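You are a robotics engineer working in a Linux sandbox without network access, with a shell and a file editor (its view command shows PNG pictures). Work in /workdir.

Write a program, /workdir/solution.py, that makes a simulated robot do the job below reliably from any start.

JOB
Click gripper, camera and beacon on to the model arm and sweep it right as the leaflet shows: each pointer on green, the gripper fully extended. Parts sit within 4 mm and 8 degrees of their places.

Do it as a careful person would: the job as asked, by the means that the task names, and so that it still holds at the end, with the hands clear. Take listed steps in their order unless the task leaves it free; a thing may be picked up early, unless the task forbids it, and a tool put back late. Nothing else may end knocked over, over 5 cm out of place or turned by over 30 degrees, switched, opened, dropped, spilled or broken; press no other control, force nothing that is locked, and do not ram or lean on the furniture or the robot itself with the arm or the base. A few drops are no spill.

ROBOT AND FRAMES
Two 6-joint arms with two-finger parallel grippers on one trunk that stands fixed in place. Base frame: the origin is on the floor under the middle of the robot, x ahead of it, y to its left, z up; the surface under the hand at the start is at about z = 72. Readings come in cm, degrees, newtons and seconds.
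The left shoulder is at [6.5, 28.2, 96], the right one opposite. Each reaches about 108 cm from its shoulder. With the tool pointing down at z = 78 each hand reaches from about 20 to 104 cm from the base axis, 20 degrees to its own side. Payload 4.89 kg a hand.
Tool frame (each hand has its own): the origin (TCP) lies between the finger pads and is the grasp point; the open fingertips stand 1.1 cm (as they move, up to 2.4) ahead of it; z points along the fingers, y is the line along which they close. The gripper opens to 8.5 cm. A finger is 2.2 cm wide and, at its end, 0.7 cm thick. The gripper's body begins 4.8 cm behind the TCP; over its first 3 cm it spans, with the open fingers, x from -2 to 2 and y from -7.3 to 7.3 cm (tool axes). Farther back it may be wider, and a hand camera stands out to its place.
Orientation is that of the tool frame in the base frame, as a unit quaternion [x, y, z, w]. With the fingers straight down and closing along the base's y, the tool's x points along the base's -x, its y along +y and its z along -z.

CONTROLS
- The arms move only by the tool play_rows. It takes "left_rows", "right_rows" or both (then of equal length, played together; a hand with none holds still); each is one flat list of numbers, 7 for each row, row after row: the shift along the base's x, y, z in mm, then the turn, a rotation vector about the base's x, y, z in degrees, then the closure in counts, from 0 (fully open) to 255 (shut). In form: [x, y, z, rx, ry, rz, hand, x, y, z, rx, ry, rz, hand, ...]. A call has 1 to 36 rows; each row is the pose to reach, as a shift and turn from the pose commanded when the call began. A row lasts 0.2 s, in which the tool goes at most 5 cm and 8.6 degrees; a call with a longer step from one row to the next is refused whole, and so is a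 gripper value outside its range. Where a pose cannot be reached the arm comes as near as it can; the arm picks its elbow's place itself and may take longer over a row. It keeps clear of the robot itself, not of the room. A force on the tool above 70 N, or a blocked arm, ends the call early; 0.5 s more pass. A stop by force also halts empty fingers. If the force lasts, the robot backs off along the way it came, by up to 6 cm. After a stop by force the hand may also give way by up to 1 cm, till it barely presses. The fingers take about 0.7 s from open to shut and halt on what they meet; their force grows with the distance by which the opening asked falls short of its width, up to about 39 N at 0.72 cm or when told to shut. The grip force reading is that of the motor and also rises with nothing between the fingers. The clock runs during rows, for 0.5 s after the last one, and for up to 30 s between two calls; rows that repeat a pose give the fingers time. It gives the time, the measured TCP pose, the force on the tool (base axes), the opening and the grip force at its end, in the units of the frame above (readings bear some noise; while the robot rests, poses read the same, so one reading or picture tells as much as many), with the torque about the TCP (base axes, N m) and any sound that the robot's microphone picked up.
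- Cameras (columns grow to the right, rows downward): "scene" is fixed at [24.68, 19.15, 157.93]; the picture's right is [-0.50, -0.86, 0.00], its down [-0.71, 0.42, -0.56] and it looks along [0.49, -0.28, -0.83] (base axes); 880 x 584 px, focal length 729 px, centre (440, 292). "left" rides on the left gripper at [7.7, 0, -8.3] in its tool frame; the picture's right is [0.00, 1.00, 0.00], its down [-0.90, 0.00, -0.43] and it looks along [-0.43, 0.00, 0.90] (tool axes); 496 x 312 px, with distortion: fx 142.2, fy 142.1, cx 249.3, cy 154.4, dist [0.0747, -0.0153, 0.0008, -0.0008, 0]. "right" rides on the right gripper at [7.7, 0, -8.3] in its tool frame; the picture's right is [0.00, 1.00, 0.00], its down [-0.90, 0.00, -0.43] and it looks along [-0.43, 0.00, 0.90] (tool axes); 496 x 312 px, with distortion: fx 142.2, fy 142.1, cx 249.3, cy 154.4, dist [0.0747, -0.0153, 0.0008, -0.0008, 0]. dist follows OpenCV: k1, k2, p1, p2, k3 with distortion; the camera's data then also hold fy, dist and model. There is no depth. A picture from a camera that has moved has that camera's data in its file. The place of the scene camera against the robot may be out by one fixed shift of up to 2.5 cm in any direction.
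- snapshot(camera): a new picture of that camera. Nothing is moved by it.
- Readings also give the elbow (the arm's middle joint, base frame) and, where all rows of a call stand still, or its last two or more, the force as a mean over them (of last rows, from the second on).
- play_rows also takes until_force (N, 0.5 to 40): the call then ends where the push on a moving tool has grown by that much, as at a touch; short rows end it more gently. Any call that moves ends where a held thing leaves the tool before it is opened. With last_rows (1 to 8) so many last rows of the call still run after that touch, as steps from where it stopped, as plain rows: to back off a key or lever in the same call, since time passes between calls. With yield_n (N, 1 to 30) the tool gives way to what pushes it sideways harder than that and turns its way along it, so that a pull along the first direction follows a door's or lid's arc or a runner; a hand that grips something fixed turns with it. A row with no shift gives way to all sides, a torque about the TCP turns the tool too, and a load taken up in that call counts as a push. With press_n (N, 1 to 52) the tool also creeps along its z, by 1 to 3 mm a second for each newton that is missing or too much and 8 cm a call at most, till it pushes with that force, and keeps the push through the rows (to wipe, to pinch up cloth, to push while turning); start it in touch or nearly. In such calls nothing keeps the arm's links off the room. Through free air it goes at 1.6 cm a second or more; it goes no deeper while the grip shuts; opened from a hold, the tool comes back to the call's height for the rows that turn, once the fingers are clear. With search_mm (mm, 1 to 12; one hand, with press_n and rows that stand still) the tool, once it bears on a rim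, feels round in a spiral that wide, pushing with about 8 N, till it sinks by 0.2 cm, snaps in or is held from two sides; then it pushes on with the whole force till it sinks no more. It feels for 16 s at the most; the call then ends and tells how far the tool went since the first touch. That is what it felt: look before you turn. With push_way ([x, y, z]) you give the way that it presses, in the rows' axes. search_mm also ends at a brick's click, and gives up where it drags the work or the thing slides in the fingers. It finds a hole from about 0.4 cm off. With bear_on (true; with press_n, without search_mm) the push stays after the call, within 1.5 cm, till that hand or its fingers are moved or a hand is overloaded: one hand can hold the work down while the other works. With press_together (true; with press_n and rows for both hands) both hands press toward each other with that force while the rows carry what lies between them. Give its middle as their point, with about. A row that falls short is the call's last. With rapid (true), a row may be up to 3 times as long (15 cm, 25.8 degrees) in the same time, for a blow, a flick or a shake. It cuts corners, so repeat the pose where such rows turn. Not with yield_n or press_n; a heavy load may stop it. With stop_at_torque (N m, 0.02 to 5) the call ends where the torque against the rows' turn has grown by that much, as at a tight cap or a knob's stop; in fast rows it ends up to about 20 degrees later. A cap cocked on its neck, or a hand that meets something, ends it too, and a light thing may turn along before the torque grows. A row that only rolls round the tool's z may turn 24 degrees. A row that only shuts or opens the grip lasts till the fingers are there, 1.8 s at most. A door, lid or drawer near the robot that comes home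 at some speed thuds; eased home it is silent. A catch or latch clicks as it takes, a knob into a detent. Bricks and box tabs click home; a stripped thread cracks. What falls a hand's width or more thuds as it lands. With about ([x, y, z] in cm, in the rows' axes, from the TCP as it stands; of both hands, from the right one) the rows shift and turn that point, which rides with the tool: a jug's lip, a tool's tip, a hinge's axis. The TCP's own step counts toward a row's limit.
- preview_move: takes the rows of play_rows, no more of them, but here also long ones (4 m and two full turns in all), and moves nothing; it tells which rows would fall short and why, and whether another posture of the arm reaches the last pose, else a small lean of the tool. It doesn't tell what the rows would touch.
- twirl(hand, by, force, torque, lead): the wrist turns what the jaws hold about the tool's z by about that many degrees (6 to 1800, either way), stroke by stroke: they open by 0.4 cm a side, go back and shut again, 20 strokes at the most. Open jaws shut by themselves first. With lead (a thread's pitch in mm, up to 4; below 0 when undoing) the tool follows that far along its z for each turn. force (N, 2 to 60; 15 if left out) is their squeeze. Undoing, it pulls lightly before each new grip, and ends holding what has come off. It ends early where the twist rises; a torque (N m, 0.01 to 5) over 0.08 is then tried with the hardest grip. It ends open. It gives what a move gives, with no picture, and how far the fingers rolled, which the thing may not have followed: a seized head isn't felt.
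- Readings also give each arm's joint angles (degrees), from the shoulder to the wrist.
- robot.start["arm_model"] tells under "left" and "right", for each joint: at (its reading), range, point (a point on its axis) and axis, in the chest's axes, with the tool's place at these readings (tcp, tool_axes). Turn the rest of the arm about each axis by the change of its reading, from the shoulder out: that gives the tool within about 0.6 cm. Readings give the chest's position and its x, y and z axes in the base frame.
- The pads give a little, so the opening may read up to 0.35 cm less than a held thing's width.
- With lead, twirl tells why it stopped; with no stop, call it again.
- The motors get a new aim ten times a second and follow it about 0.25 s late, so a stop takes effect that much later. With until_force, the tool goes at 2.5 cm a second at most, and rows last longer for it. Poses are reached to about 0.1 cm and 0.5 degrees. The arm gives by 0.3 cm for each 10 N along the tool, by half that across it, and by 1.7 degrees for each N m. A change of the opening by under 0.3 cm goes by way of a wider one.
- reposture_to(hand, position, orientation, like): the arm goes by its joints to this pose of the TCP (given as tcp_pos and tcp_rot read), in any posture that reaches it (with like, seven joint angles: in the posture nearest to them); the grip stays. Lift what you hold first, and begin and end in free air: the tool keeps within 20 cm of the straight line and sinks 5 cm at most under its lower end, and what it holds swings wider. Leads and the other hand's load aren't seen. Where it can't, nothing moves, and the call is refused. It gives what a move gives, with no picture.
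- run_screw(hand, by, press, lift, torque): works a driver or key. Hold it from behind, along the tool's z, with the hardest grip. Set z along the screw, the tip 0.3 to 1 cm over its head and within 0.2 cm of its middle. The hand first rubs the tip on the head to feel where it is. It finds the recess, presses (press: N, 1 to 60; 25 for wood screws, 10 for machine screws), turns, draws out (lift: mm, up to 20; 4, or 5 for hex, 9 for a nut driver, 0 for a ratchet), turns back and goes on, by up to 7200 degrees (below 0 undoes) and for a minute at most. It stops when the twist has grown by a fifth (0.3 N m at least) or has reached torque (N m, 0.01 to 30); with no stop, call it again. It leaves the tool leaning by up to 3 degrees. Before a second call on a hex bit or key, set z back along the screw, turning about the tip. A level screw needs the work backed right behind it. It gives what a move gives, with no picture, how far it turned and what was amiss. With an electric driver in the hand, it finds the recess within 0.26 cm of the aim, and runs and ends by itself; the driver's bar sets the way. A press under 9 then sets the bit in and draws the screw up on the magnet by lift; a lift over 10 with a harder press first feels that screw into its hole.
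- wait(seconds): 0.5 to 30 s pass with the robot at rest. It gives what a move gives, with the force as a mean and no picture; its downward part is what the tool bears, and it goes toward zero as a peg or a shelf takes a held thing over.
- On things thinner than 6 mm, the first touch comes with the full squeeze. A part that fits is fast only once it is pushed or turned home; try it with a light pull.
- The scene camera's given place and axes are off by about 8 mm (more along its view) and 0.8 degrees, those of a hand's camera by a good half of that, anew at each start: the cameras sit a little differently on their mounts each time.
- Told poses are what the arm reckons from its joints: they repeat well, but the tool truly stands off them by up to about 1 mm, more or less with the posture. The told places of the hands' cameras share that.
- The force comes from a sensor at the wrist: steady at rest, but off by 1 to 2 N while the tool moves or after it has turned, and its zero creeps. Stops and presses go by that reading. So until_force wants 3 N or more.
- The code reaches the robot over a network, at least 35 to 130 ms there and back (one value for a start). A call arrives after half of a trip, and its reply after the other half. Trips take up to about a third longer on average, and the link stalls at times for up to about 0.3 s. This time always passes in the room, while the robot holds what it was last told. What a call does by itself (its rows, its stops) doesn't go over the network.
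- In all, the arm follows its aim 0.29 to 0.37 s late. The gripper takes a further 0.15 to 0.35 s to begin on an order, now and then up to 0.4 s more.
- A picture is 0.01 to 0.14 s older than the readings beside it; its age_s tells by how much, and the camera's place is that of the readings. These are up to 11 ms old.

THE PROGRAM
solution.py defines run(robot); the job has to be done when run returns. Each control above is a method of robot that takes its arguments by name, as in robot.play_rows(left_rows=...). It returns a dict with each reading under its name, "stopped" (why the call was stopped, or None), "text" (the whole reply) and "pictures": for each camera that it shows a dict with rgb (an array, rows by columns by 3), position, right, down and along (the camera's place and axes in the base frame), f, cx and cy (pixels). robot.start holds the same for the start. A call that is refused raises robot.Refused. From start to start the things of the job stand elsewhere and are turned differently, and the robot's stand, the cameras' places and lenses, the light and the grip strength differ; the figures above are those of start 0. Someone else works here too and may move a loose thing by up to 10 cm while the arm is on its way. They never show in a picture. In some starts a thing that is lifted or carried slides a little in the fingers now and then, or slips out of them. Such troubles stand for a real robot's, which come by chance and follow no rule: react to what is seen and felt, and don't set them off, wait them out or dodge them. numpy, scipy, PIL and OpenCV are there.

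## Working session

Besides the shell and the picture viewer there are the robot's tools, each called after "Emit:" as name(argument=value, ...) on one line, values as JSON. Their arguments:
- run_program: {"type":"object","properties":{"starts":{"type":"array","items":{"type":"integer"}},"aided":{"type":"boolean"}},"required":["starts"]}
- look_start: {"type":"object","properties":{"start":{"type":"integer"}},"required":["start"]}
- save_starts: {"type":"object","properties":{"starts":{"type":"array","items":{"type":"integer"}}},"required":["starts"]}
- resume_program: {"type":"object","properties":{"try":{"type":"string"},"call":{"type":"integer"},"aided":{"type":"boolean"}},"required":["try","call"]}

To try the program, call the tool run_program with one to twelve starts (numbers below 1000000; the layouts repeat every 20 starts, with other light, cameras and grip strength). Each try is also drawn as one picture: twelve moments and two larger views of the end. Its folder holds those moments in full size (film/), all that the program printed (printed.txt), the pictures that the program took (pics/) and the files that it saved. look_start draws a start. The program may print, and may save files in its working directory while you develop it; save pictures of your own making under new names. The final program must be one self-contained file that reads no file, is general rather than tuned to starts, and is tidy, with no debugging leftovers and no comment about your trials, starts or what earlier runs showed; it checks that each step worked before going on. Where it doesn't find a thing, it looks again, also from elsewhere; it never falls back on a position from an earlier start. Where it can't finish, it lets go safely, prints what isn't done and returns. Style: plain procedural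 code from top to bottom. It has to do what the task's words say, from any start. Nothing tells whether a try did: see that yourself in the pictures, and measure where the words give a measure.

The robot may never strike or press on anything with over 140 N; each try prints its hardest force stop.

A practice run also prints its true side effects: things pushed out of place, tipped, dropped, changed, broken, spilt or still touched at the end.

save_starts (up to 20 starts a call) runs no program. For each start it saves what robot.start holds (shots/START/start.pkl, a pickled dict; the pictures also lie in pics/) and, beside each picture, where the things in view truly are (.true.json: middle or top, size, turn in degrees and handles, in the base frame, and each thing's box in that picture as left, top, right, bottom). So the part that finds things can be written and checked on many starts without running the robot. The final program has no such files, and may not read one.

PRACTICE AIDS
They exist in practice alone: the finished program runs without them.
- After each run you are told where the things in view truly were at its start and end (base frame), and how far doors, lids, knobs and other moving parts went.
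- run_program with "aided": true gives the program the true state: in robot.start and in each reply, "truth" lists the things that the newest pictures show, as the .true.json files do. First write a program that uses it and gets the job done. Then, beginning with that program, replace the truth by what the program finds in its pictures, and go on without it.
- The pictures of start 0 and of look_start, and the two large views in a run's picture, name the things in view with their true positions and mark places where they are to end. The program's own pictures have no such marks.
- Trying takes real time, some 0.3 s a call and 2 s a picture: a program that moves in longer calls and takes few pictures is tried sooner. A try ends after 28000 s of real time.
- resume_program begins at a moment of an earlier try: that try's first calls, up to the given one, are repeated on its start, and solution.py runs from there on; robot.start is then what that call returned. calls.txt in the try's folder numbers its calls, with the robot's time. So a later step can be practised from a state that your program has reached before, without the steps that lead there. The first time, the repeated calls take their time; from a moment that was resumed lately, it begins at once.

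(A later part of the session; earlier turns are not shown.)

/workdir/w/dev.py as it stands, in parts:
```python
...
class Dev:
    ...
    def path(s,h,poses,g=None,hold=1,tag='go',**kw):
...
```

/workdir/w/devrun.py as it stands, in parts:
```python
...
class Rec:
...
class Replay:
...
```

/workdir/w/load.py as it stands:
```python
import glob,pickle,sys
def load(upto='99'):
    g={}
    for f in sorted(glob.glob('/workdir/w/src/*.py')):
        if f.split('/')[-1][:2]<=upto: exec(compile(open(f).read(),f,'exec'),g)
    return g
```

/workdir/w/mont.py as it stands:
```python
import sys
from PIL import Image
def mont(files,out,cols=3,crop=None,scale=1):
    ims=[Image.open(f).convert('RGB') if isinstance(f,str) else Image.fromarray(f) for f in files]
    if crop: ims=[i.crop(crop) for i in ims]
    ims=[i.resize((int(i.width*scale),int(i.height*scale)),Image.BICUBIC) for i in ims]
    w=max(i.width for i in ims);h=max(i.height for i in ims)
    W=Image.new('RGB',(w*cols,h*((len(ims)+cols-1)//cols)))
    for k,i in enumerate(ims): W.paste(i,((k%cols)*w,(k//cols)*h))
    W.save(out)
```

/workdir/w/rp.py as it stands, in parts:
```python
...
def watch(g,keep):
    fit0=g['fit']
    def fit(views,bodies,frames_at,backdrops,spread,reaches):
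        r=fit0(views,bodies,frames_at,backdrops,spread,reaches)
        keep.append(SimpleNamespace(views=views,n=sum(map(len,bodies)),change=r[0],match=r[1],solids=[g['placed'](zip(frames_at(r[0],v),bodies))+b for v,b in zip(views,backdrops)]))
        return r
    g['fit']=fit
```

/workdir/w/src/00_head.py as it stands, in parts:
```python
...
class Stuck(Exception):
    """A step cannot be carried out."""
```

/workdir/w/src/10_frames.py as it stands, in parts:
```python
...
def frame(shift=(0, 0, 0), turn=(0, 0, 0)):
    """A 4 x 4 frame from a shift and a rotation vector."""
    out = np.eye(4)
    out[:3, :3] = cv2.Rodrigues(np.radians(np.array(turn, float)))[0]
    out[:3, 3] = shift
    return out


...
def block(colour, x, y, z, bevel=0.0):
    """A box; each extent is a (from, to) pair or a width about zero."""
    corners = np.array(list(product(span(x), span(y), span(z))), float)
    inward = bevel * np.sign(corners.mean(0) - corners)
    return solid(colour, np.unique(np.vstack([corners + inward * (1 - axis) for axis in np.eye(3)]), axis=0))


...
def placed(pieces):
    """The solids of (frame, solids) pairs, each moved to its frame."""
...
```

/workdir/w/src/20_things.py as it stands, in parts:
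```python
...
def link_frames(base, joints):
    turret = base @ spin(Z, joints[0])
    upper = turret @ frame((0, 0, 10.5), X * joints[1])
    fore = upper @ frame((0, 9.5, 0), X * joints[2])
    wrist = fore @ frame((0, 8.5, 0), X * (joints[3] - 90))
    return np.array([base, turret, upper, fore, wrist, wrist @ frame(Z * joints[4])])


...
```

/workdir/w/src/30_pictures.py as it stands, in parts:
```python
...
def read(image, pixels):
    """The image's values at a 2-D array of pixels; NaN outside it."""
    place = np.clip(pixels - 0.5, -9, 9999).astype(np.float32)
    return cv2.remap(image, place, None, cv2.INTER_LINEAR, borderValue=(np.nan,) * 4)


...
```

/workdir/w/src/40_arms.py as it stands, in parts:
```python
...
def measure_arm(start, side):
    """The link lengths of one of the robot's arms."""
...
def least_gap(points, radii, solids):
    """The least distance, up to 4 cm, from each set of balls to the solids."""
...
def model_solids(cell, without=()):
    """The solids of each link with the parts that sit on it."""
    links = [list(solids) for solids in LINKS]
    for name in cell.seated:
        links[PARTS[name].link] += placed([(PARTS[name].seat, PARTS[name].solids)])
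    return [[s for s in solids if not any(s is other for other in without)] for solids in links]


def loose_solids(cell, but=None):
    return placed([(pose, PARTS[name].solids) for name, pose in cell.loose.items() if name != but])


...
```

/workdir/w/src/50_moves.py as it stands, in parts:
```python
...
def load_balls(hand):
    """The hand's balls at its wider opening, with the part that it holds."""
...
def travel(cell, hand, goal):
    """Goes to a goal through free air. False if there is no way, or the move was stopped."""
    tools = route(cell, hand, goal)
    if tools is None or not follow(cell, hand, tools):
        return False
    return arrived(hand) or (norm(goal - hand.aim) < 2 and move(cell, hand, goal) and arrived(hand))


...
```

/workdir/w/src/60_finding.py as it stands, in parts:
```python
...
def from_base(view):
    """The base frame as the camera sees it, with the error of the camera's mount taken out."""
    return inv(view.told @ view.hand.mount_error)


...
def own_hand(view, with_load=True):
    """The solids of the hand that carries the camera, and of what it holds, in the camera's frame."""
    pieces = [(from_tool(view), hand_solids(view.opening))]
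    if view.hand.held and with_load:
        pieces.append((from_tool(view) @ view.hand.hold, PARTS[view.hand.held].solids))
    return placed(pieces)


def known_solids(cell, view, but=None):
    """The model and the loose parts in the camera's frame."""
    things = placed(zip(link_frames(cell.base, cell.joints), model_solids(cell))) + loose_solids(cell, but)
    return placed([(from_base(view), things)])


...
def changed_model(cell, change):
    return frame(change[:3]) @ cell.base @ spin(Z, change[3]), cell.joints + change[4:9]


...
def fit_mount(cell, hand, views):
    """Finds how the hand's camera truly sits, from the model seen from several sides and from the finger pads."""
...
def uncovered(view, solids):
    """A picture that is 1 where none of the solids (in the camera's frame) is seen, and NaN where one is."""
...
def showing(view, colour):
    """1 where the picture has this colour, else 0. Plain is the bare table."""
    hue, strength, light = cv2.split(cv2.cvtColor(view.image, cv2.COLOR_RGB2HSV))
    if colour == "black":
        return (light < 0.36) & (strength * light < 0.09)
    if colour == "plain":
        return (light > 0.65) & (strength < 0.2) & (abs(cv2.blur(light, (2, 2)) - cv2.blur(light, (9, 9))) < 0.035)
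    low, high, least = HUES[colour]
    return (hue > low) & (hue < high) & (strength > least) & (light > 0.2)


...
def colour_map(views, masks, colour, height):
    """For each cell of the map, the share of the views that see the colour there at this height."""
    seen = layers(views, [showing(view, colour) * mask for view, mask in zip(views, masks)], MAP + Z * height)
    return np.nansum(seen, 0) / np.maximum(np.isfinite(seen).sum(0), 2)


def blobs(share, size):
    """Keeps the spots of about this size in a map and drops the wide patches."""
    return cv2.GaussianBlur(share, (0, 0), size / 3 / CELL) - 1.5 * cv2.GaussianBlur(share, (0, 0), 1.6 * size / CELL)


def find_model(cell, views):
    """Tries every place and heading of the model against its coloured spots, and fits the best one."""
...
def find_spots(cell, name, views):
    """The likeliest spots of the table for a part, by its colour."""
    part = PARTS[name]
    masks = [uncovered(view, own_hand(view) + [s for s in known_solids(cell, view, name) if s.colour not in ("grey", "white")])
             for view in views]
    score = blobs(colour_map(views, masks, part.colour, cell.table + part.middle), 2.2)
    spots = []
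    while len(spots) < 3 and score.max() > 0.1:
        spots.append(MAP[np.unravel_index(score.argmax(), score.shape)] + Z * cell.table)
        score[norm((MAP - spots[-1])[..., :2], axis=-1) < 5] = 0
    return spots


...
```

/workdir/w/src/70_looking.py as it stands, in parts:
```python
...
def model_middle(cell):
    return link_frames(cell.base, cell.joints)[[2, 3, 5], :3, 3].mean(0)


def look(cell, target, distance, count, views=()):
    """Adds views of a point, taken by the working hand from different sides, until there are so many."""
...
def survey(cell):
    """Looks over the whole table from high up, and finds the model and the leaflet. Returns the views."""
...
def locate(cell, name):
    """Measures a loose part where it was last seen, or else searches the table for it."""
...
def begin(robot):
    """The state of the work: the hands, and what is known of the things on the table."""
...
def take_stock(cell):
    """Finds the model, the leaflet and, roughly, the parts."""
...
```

View /workdir/w/a.png

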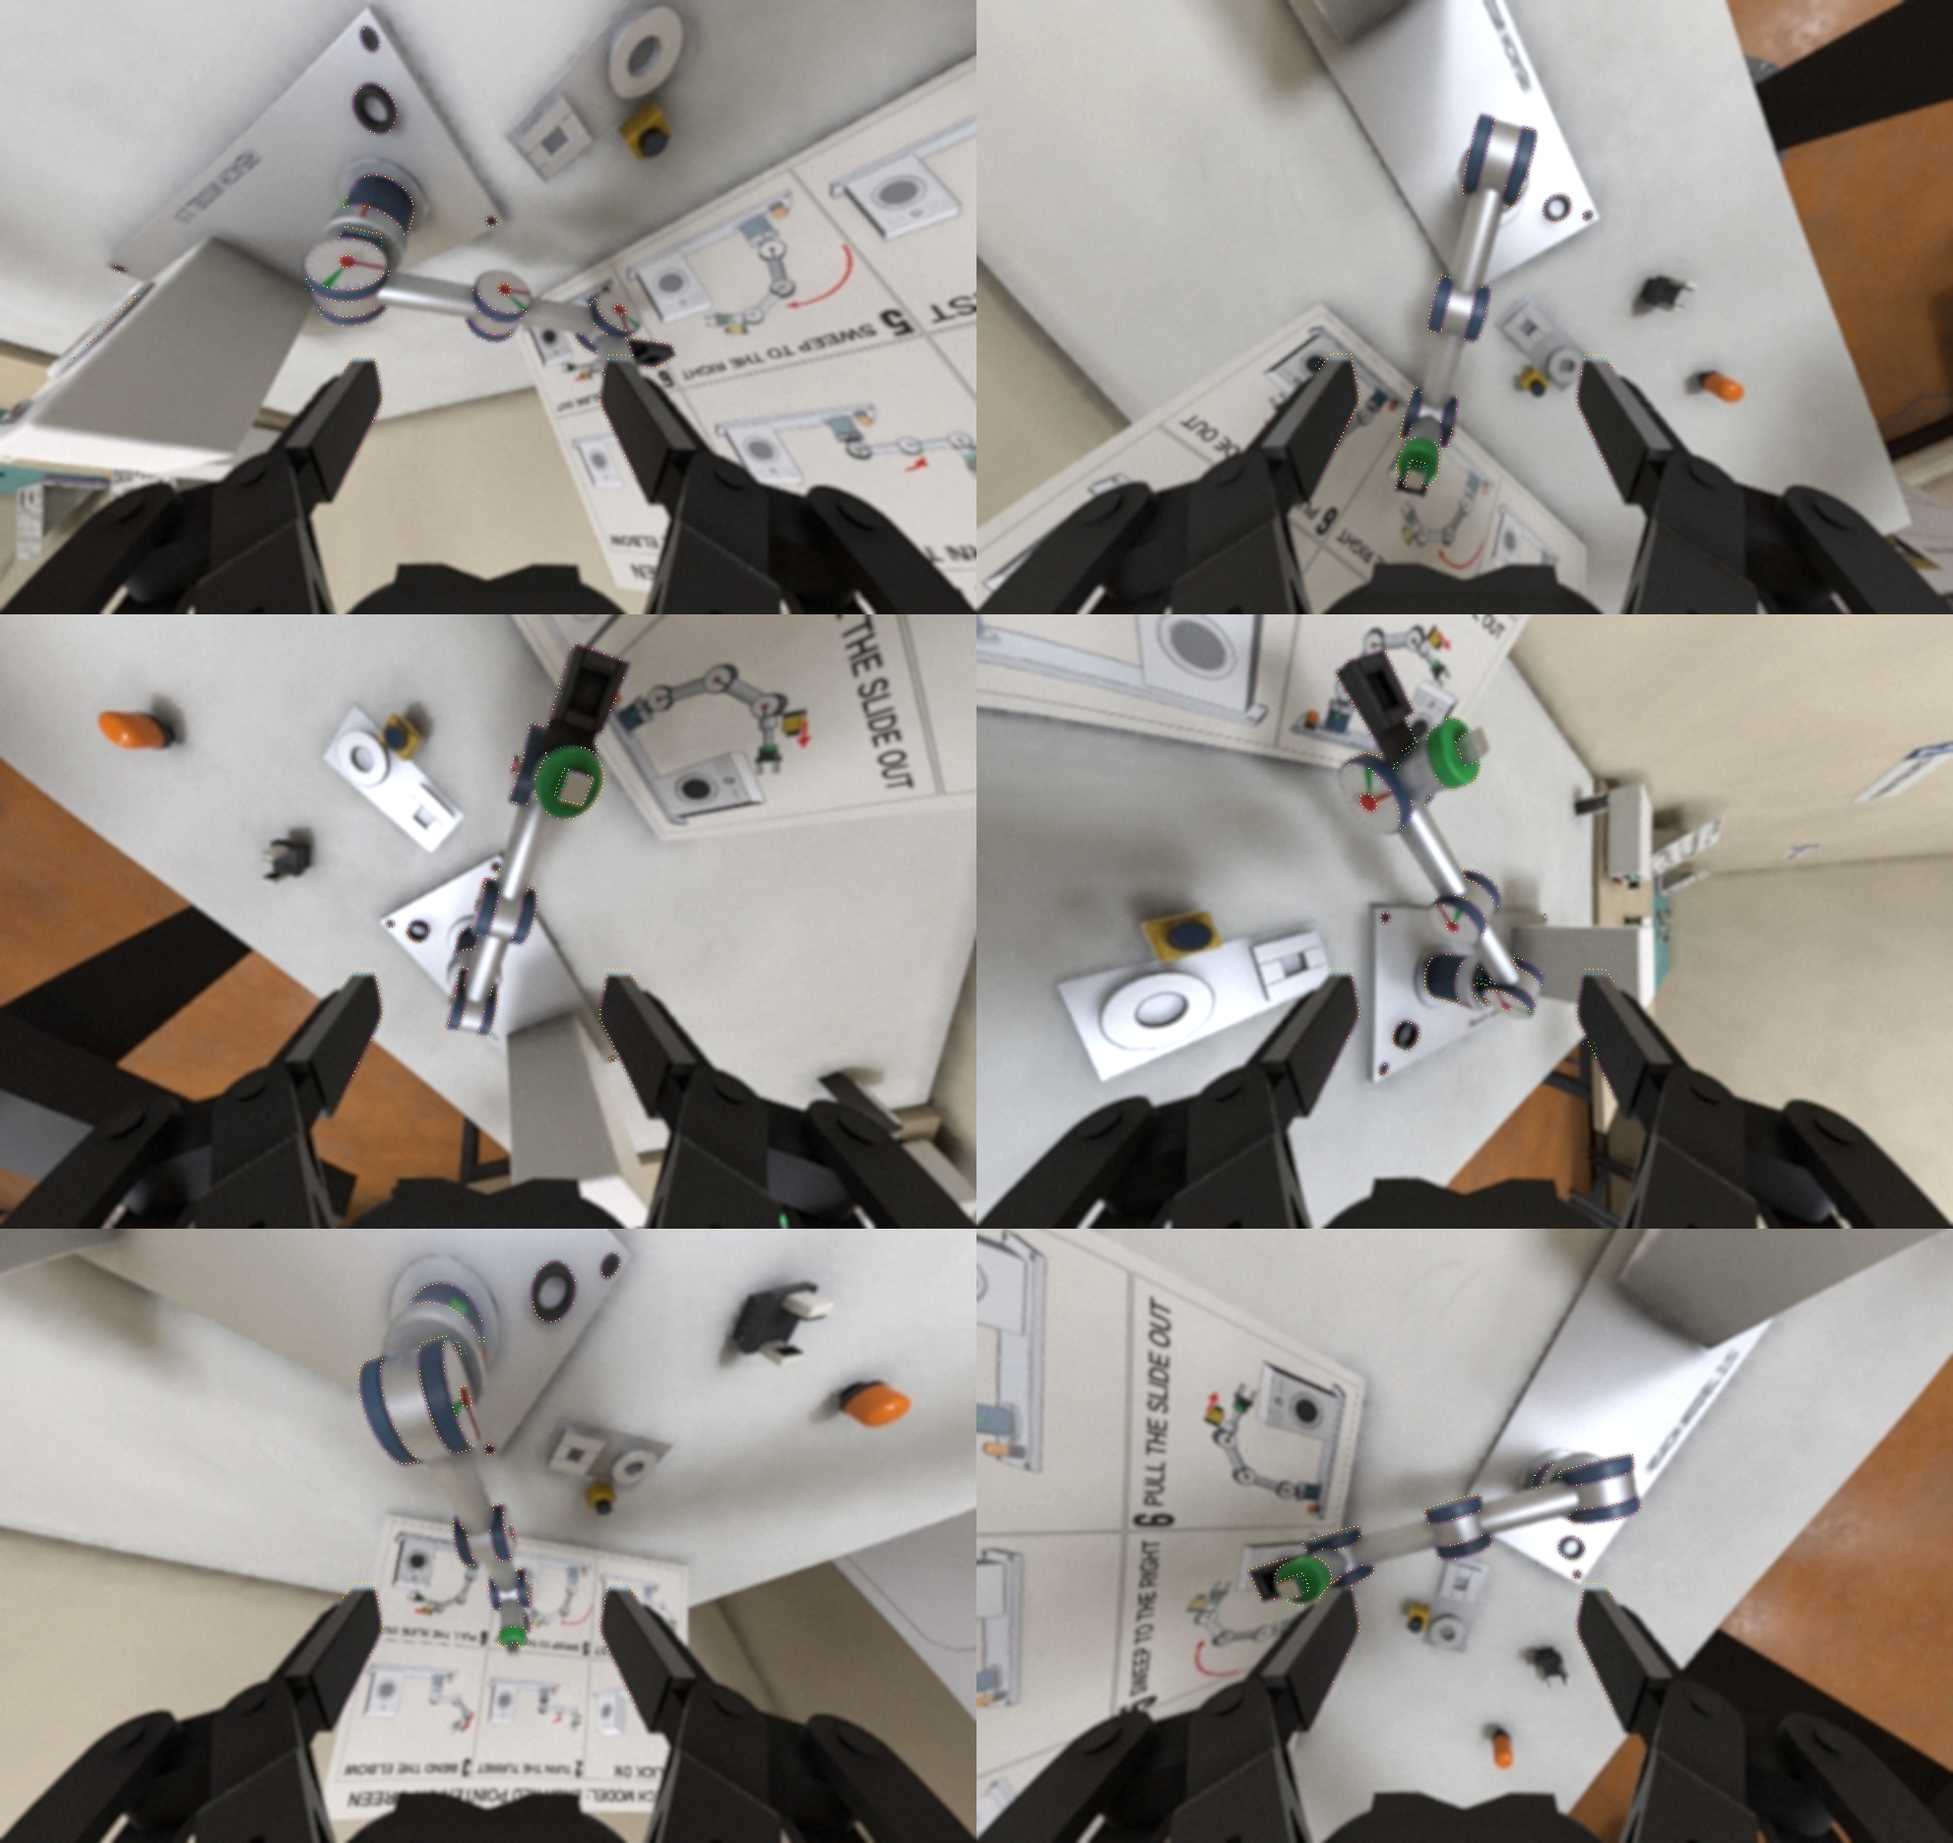

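View /workdir/w/b.png

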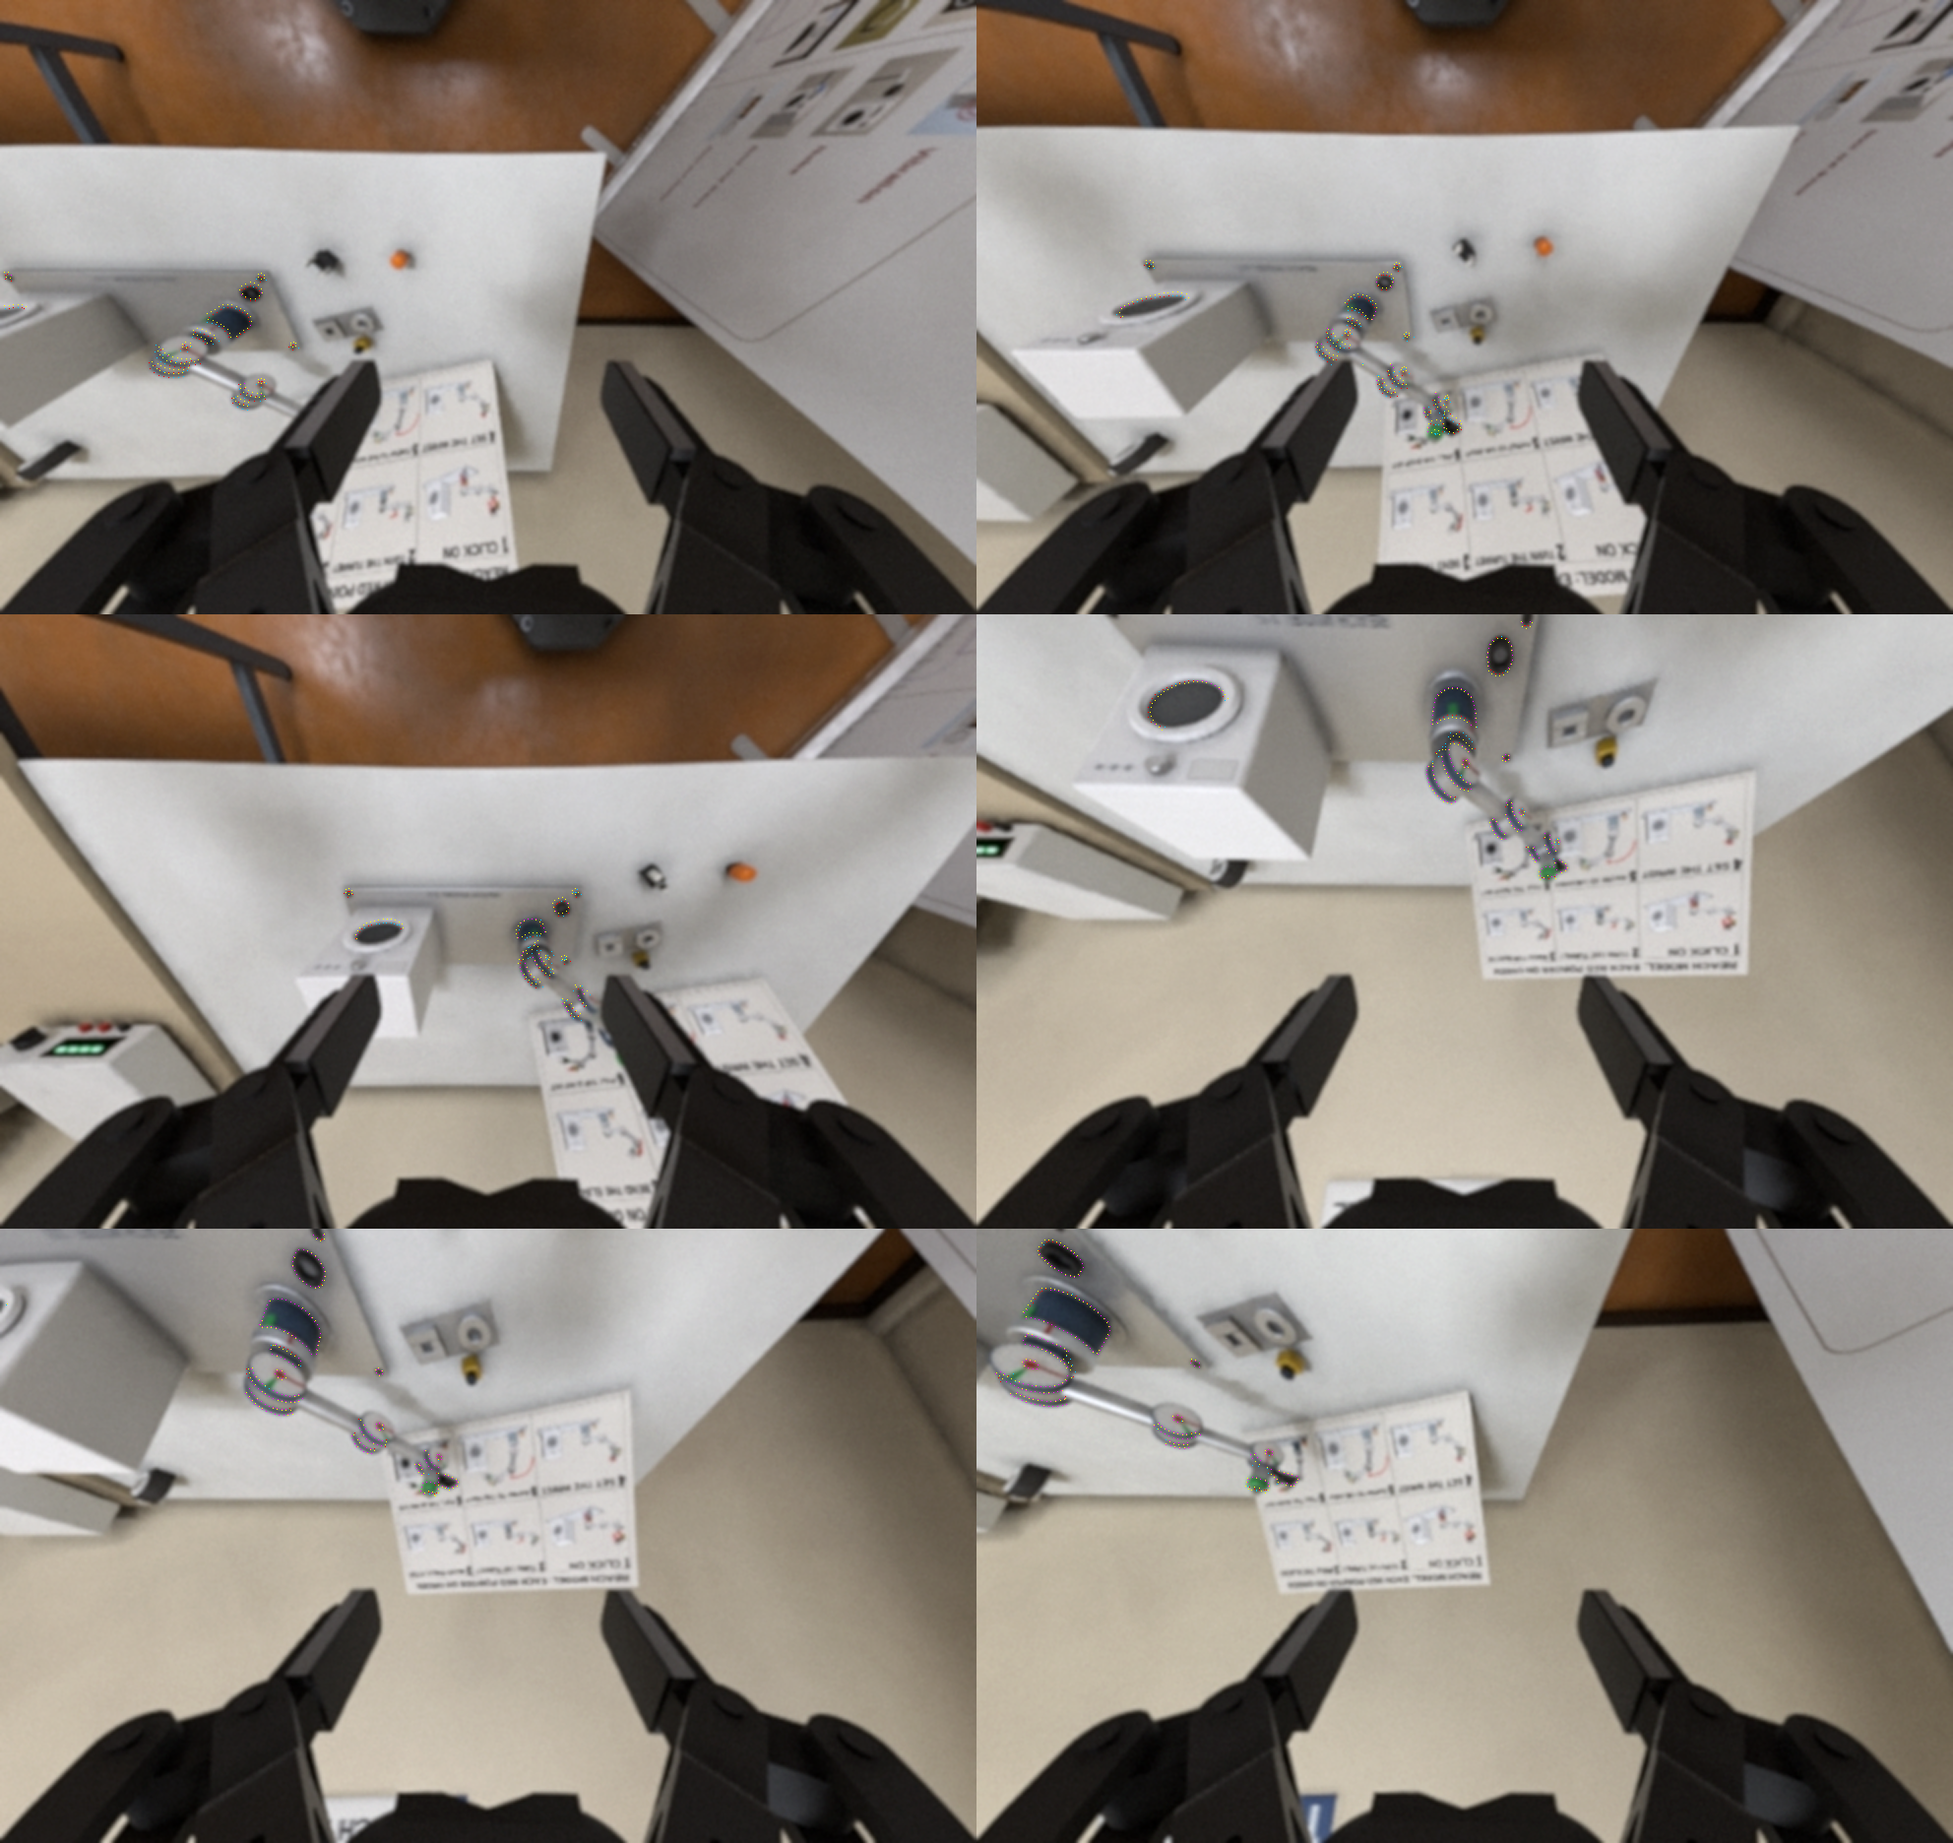

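```bash
cd /workdir/w; python - <<'E'
import re
p='src/60_finding.py'; s=open(p).read()
s=s.replace('''    if colour == "plain":''','''    if colour == "pale":
        return (light > 0.45) & (strength < 0.25)
    if colour == "plain":''')
s=s.replace('''    score = blobs(colour_map(views, masks, part.colour, cell.table + part.middle), 2.2)
''','''    on_table = cv2.GaussianBlur(colour_map(views, masks, "pale", cell.table), (0, 0), 3.5 / CELL)
    score = blobs(colour_map(views, masks, part.colour, cell.table + part.middle), 2.2) * (2 * on_table - 0.5).clip(0, 1)
''')
open(p,'w').write(s)
E
cat > t.py <<'E'
from rp import *
g=load('70'); keep=[]; watch(g,keep); G=SimpleNamespace(**g)
rec=Replay(11); cell=G.begin(rec); G.take_stock(cell)
V=cell.overview; ims=[]
for name in G.PARTS:
    part=G.PARTS[name]
    masks=[G.uncovered(v,G.own_hand(v)+[s for s in G.known_solids(cell,v,name) if s.colour not in('grey','white')]) for v in V]
    m=G.colour_map(V,masks,part.colour,72+part.middle); ims.append(m); print(name,G.find_spots(cell,name,V),G.blobs(m,2.2).max())
ims+=[G.colour_map(V,masks,c,h) for c,h in(('pale',72),('plain',72),('blue',82.5))]
mont([(np.clip(i,0,1)*255).astype(np.uint8)[::-1,::-1] for i in ims],'a.png',cols=3,scale=2)
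# banner: rays to floor
v=V[0]; 
for px in [(303,72),(303,107),(430,10)]:
    r=cv2.undistortPoints(np.array([[px]],float),np.array([[142.2,0,249.3],[0,142.1,154.4],[0,0,1]]),v.lens['dist'])[0,0]; d=v.told[:3,:3]@np.r_[r,1]; print(v.told[:3,3],d,v.told[:3,3]-d*v.told[2,3]/d[2])
v=V[1]
for px in [(345,63),(420,0)]:
    r=cv2.undistortPoints(np.array([[px]],float),np.array([[142.2,0,249.3],[0,142.1,154.4],[0,0,1]]),v.lens['dist'])[0,0]; d=v.told[:3,:3]@np.r_[r,1]; print(v.told[:3,3],d,v.told[:3,3]-d*v.told[2,3]/d[2])
print(cell.leaflet[0].points)
E
python t.py
```

```text
gripper [array([105.6 , -62.  ,  71.97]), array([62.4 ,  3.2 , 71.97]), array([98.4 , -7.2 , 71.97])] 0.58072163992356
camera [array([77.2 ,  5.2 , 71.97])] 0.5019931123647523
beacon [array([61.6 , 14.4 , 71.97]), array([67.6 , 42.4 , 71.97]), array([61.2 , 43.6 , 71.97])] 0.4917970058682002
[ 46.11  28.04 113.64] [ 0.02  0.36 -1.15] [48.35 63.99 -0.  ]
[ 46.11  28.04 113.64] [ 0.23  0.37 -1.03] [71.   68.68  0.  ]
[ 46.11  28.04 113.64] [-0.3   1.17 -1.34] [ 20.9  126.89   0.  ]
[ 48.09   3.97 113.59] [-0.02  0.64 -1.18] [46.08 65.76  0.  ]
[ 48.09   3.97 113.59] [-0.35  1.1  -1.37] [18.87 95.11 -0.  ]
[[ 93.27 -14.76  72.15]
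 [ 80.04  31.38  72.15]
 [106.63 -10.93  99.45]
 [ 93.4   35.21  99.45]
 [113.74  -8.89  99.45]
 [100.51  37.25  99.45]
 [113.74  -8.89  72.15]
 [100.51  37.25  72.15]]
```

View /workdir/w/a.png

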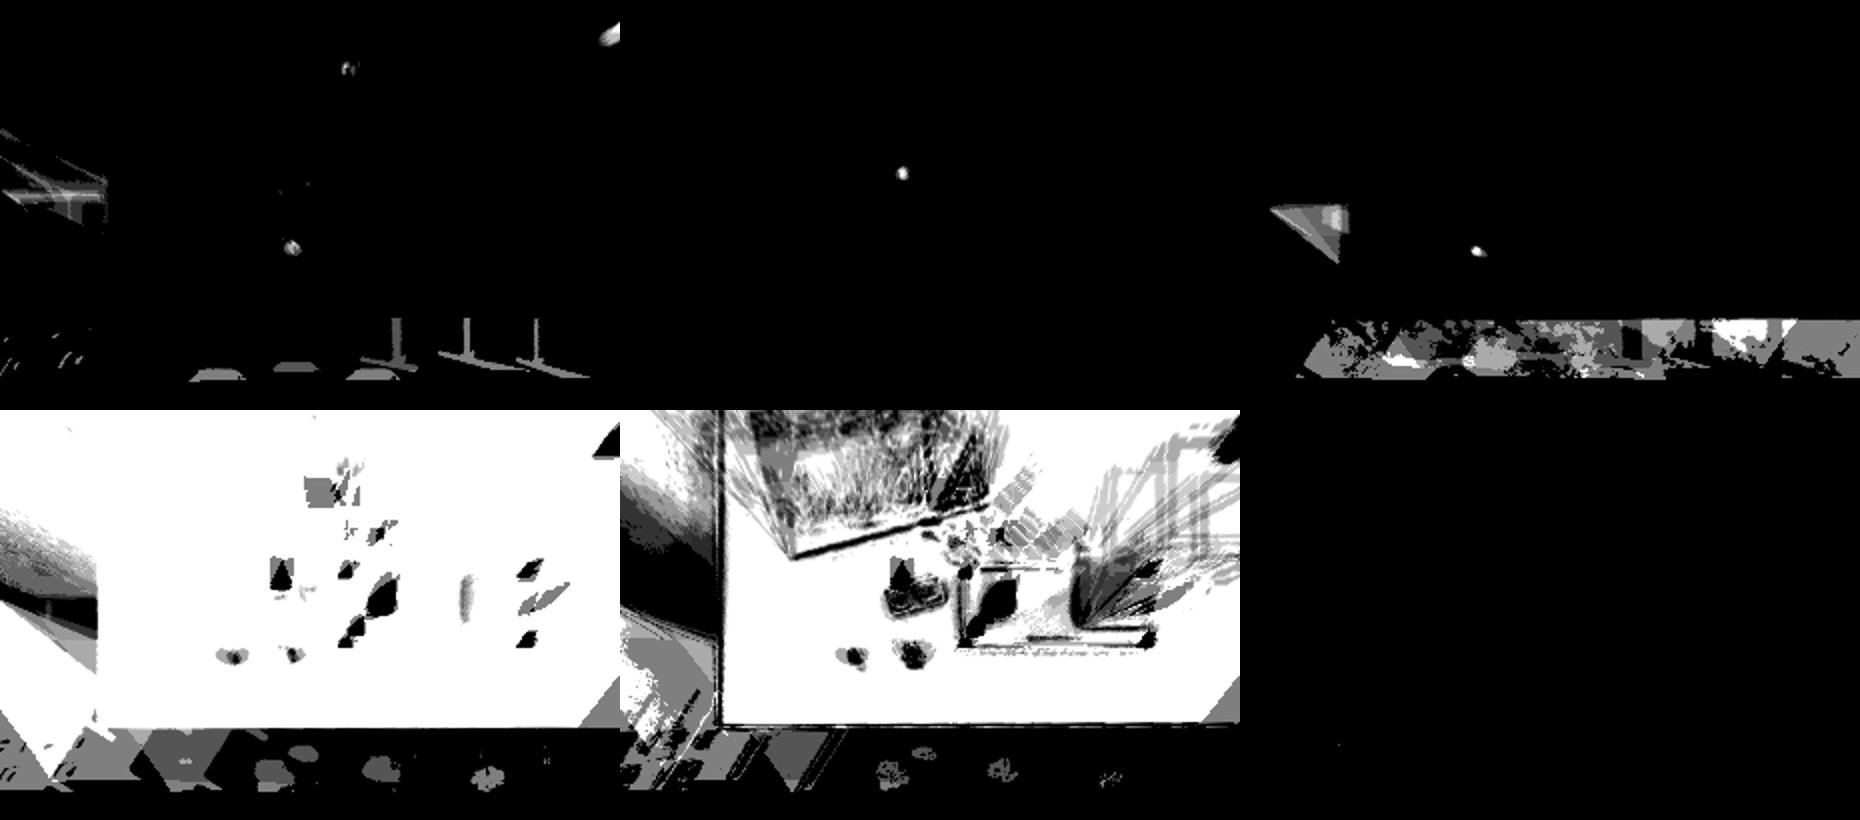

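```bash
cd /workdir/w; cat > ed.py <<'E'
def ed(n,*pairs):
    import glob
    p=glob.glob(f'/workdir/w/src/{n}_*.py')[0]; s=open(p).read()
    for a,b in zip(pairs[::2],pairs[1::2]):
        assert s.count(a)==1,(s.count(a),a)
        s=s.replace(a,b)
    open(p,'w').write(s)
E
python - <<'E'
from ed import ed
ed(60,'''    spots = []
    while''','''    feet = np.array([hand.arm.foot for hand in cell.hands.values()])
    score[norm((MAP[:, :, None] - feet)[..., :2], axis=-1).min(-1) > 104] = 0
    score[least_gap(MAP[:, :, None] + Z * (cell.table + part.middle), 0, cell.leaflet) < -1] = 0
    spots = []
    while''')
ed(40,'''    """Everything known to stand in the way, but for one loose part."""
    out = [block("table", (15, 150), 240, (cell.table - 20, cell.table))] + cell.leaflet + loose_solids(cell, but)
    if cell.base is not None:
        out += placed(zip(link_frames(cell.base, cell.joints), model_solids(cell)))
    return out
''','''    """Everything that stands in the way, but for one loose part."""
    return room(cell) + loose_solids(cell, but) + standing_model(cell)
''','''def obstacles(''','''def standing_model(cell, without=()):
    return [] if cell.base is None else placed(zip(link_frames(cell.base, cell.joints), model_solids(cell, without)))


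def room(cell):
    """The table, the leaflet, and the space far to either side of the model, of which nothing is known."""
    out = [block("table", (15, 150), 240, (cell.table - 20, cell.table))] + cell.leaflet
    if cell.base is not None:
        out += placed([(frame(cell.base[:3, 3]), [block("table", (-30, 80), y, (0, 120)) for y in ((72, 150), (-150, -72))])])
    return out


def obstacles(''')
ed(60,'''    things = placed(zip(link_frames(cell.base, cell.joints), model_solids(cell))) + loose_solids(cell, but)
    return placed([(from_base(view), things)])''','''    return placed([(from_base(view), standing_model(cell) + loose_solids(cell, but))])''')
ed(50,'''    home = frame(hand.arm.foot + (36, 5 * np.sign(hand.arm.foot[1]), 12), Y * 180)
    if norm(hand.aim - home) > 1 and not any(travel(cell, hand, home) for _ in range(2)):''','''    if norm(hand.aim - hand.home) > 1 and not any(travel(cell, hand, hand.home) for _ in range(2)):''',
'''    solids, balls = obstacles(cell), load_balls(hand)
    ends''','''    solids, balls = obstacles(cell) + hand.neighbour, load_balls(hand)
    ends''')
ed(70,'''    for side in ("left", "right"):
        cell.hands[side] = SimpleNamespace(side=side, arm=measure_arm(robot.start, side), closure=0, held=None,
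                                           hold=None, mount_error=np.eye(4), calibrated=False)''','''    for side, sign in (("left", 1), ("right", -1)):
        cell.hands[side] = SimpleNamespace(
            side=side, arm=measure_arm(robot.start, side), closure=0, held=None, hold=None, mount_error=np.eye(4),
            calibrated=False, home=frame((44, 36 * sign, 106), Y * 180),
            neighbour=[block("hand", (22, 51), tuple(sorted((-27 * sign, -56 * sign))), (103, 145))])''',
'''np.array([-4, -9 * side, 2]) * attempt''','''np.array([-4, -7 * side, 2]) * attempt''',
'''[(60, 36, 104, 5), (62, 12, 104, 5), (60, -12, 104, 5), (66, -4, 104, 45), (66, 16, 104, 45), (66, 36, 104, 45)]''',
'''[(66, 25, 104, 8), (68, 7, 104, 8), (66, -11, 104, 8), (68, -6, 104, 42), (68, 9, 104, 42), (68, 24, 104, 42)]''',
'''    hand, views, solids = cell.hand, list(views), obstacles(cell)''','''    hand, views, solids = cell.hand, list(views), obstacles(cell) + cell.hand.neighbour''',
'''    if not views:
        raise Stuck("there is no place to look from")
''','',
'''        found = find_spots(cell, name, views)
''','''        found = find_spots(cell, name, views) if views else []
''',
'''        if not hand.calibrated and not fit_mount(cell, hand, look(cell, model_middle(cell), 20, 6)):
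            survey(cell)''','''        if not hand.calibrated:
            views = look(cell, model_middle(cell), 20, 6)
            if len(views) < 4 or not fit_mount(cell, hand, views):
                survey(cell)''',
'''        if attempt or not find_model(cell, views):''','''        if attempt or not views or not find_model(cell, views):''')
ed(60,'''fit_model(cell, views, 0.5, (6, 4, 3, 2, 2))''','''fit_model(cell, views, 0.5, (6, 4, 3, 2, 2), ROUGH_MATCH)''',
'''def fit_model(cell, views, slack, reaches):''','''def fit_model(cell, views, slack, reaches, least=MATCH):''',
'''    if match > MATCH:
        cell.base, cell.joints = changed_model(cell, change)
        cell.table = cell.base[2, 3]
    return match > MATCH''','''    if match > least:
        cell.base, cell.joints = changed_model(cell, change)
        cell.table = cell.base[2, 3]
    return match > least''')
ed(30,'''# The shares of an outline that must match for a thing to count as found, and as surely found.
MATCH, GOOD_MATCH = 0.45, 0.7''','''# The shares of an outline that must match for a thing to count as found: from afar, from near, and for certain.
ROUGH_MATCH, MATCH, GOOD_MATCH = 0.25, 0.45, 0.7''')
E
cat > /workdir/solution.py <<'E'
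import sys; sys.path.insert(0,'/workdir/w')
from load import load
from devrun import *
def run(robot):
    g=load('70'); from types import SimpleNamespace; G=SimpleNamespace(**g)
    np.set_printoptions(precision=2,suppress=True,linewidth=200)
    fit0=g['fit']; last=[]
    def fit(*a):
        r=fit0(*a); last.append(round(float(r[1]),2))
        if len(a[1])>1: print('  fit',r[0],round(r[1],2))
        return r
    g['fit']=fit
    rec=Rec(robot); cell=G.begin(rec); t=time.process_time()
    try:
        G.take_stock(cell); T=rec.truth
        print(cell.base[:3,3]-(T['turret']['pivot'][:2]+[72]),cell.joints-G.PACKED,round(time.process_time()-t),rec.n)
        for n,k in zip(G.PARTS,['model gripper','model camera','beacon']):
            last.clear(); G.locate(cell,n); p=cell.loose[n]; print(n,p[:3,3]-(T[k]['centre'][:2]+[72]),((np.degrees(np.arctan2(p[1,0],p[0,0]))-T[k]['yaw']+90)%180-90).round(1),p[:3,2],round(time.process_time()-t),rec.n,last[-9:])
    except Exception: traceback.print_exc(file=sys.stdout)
E
```

```text
(no output)
```

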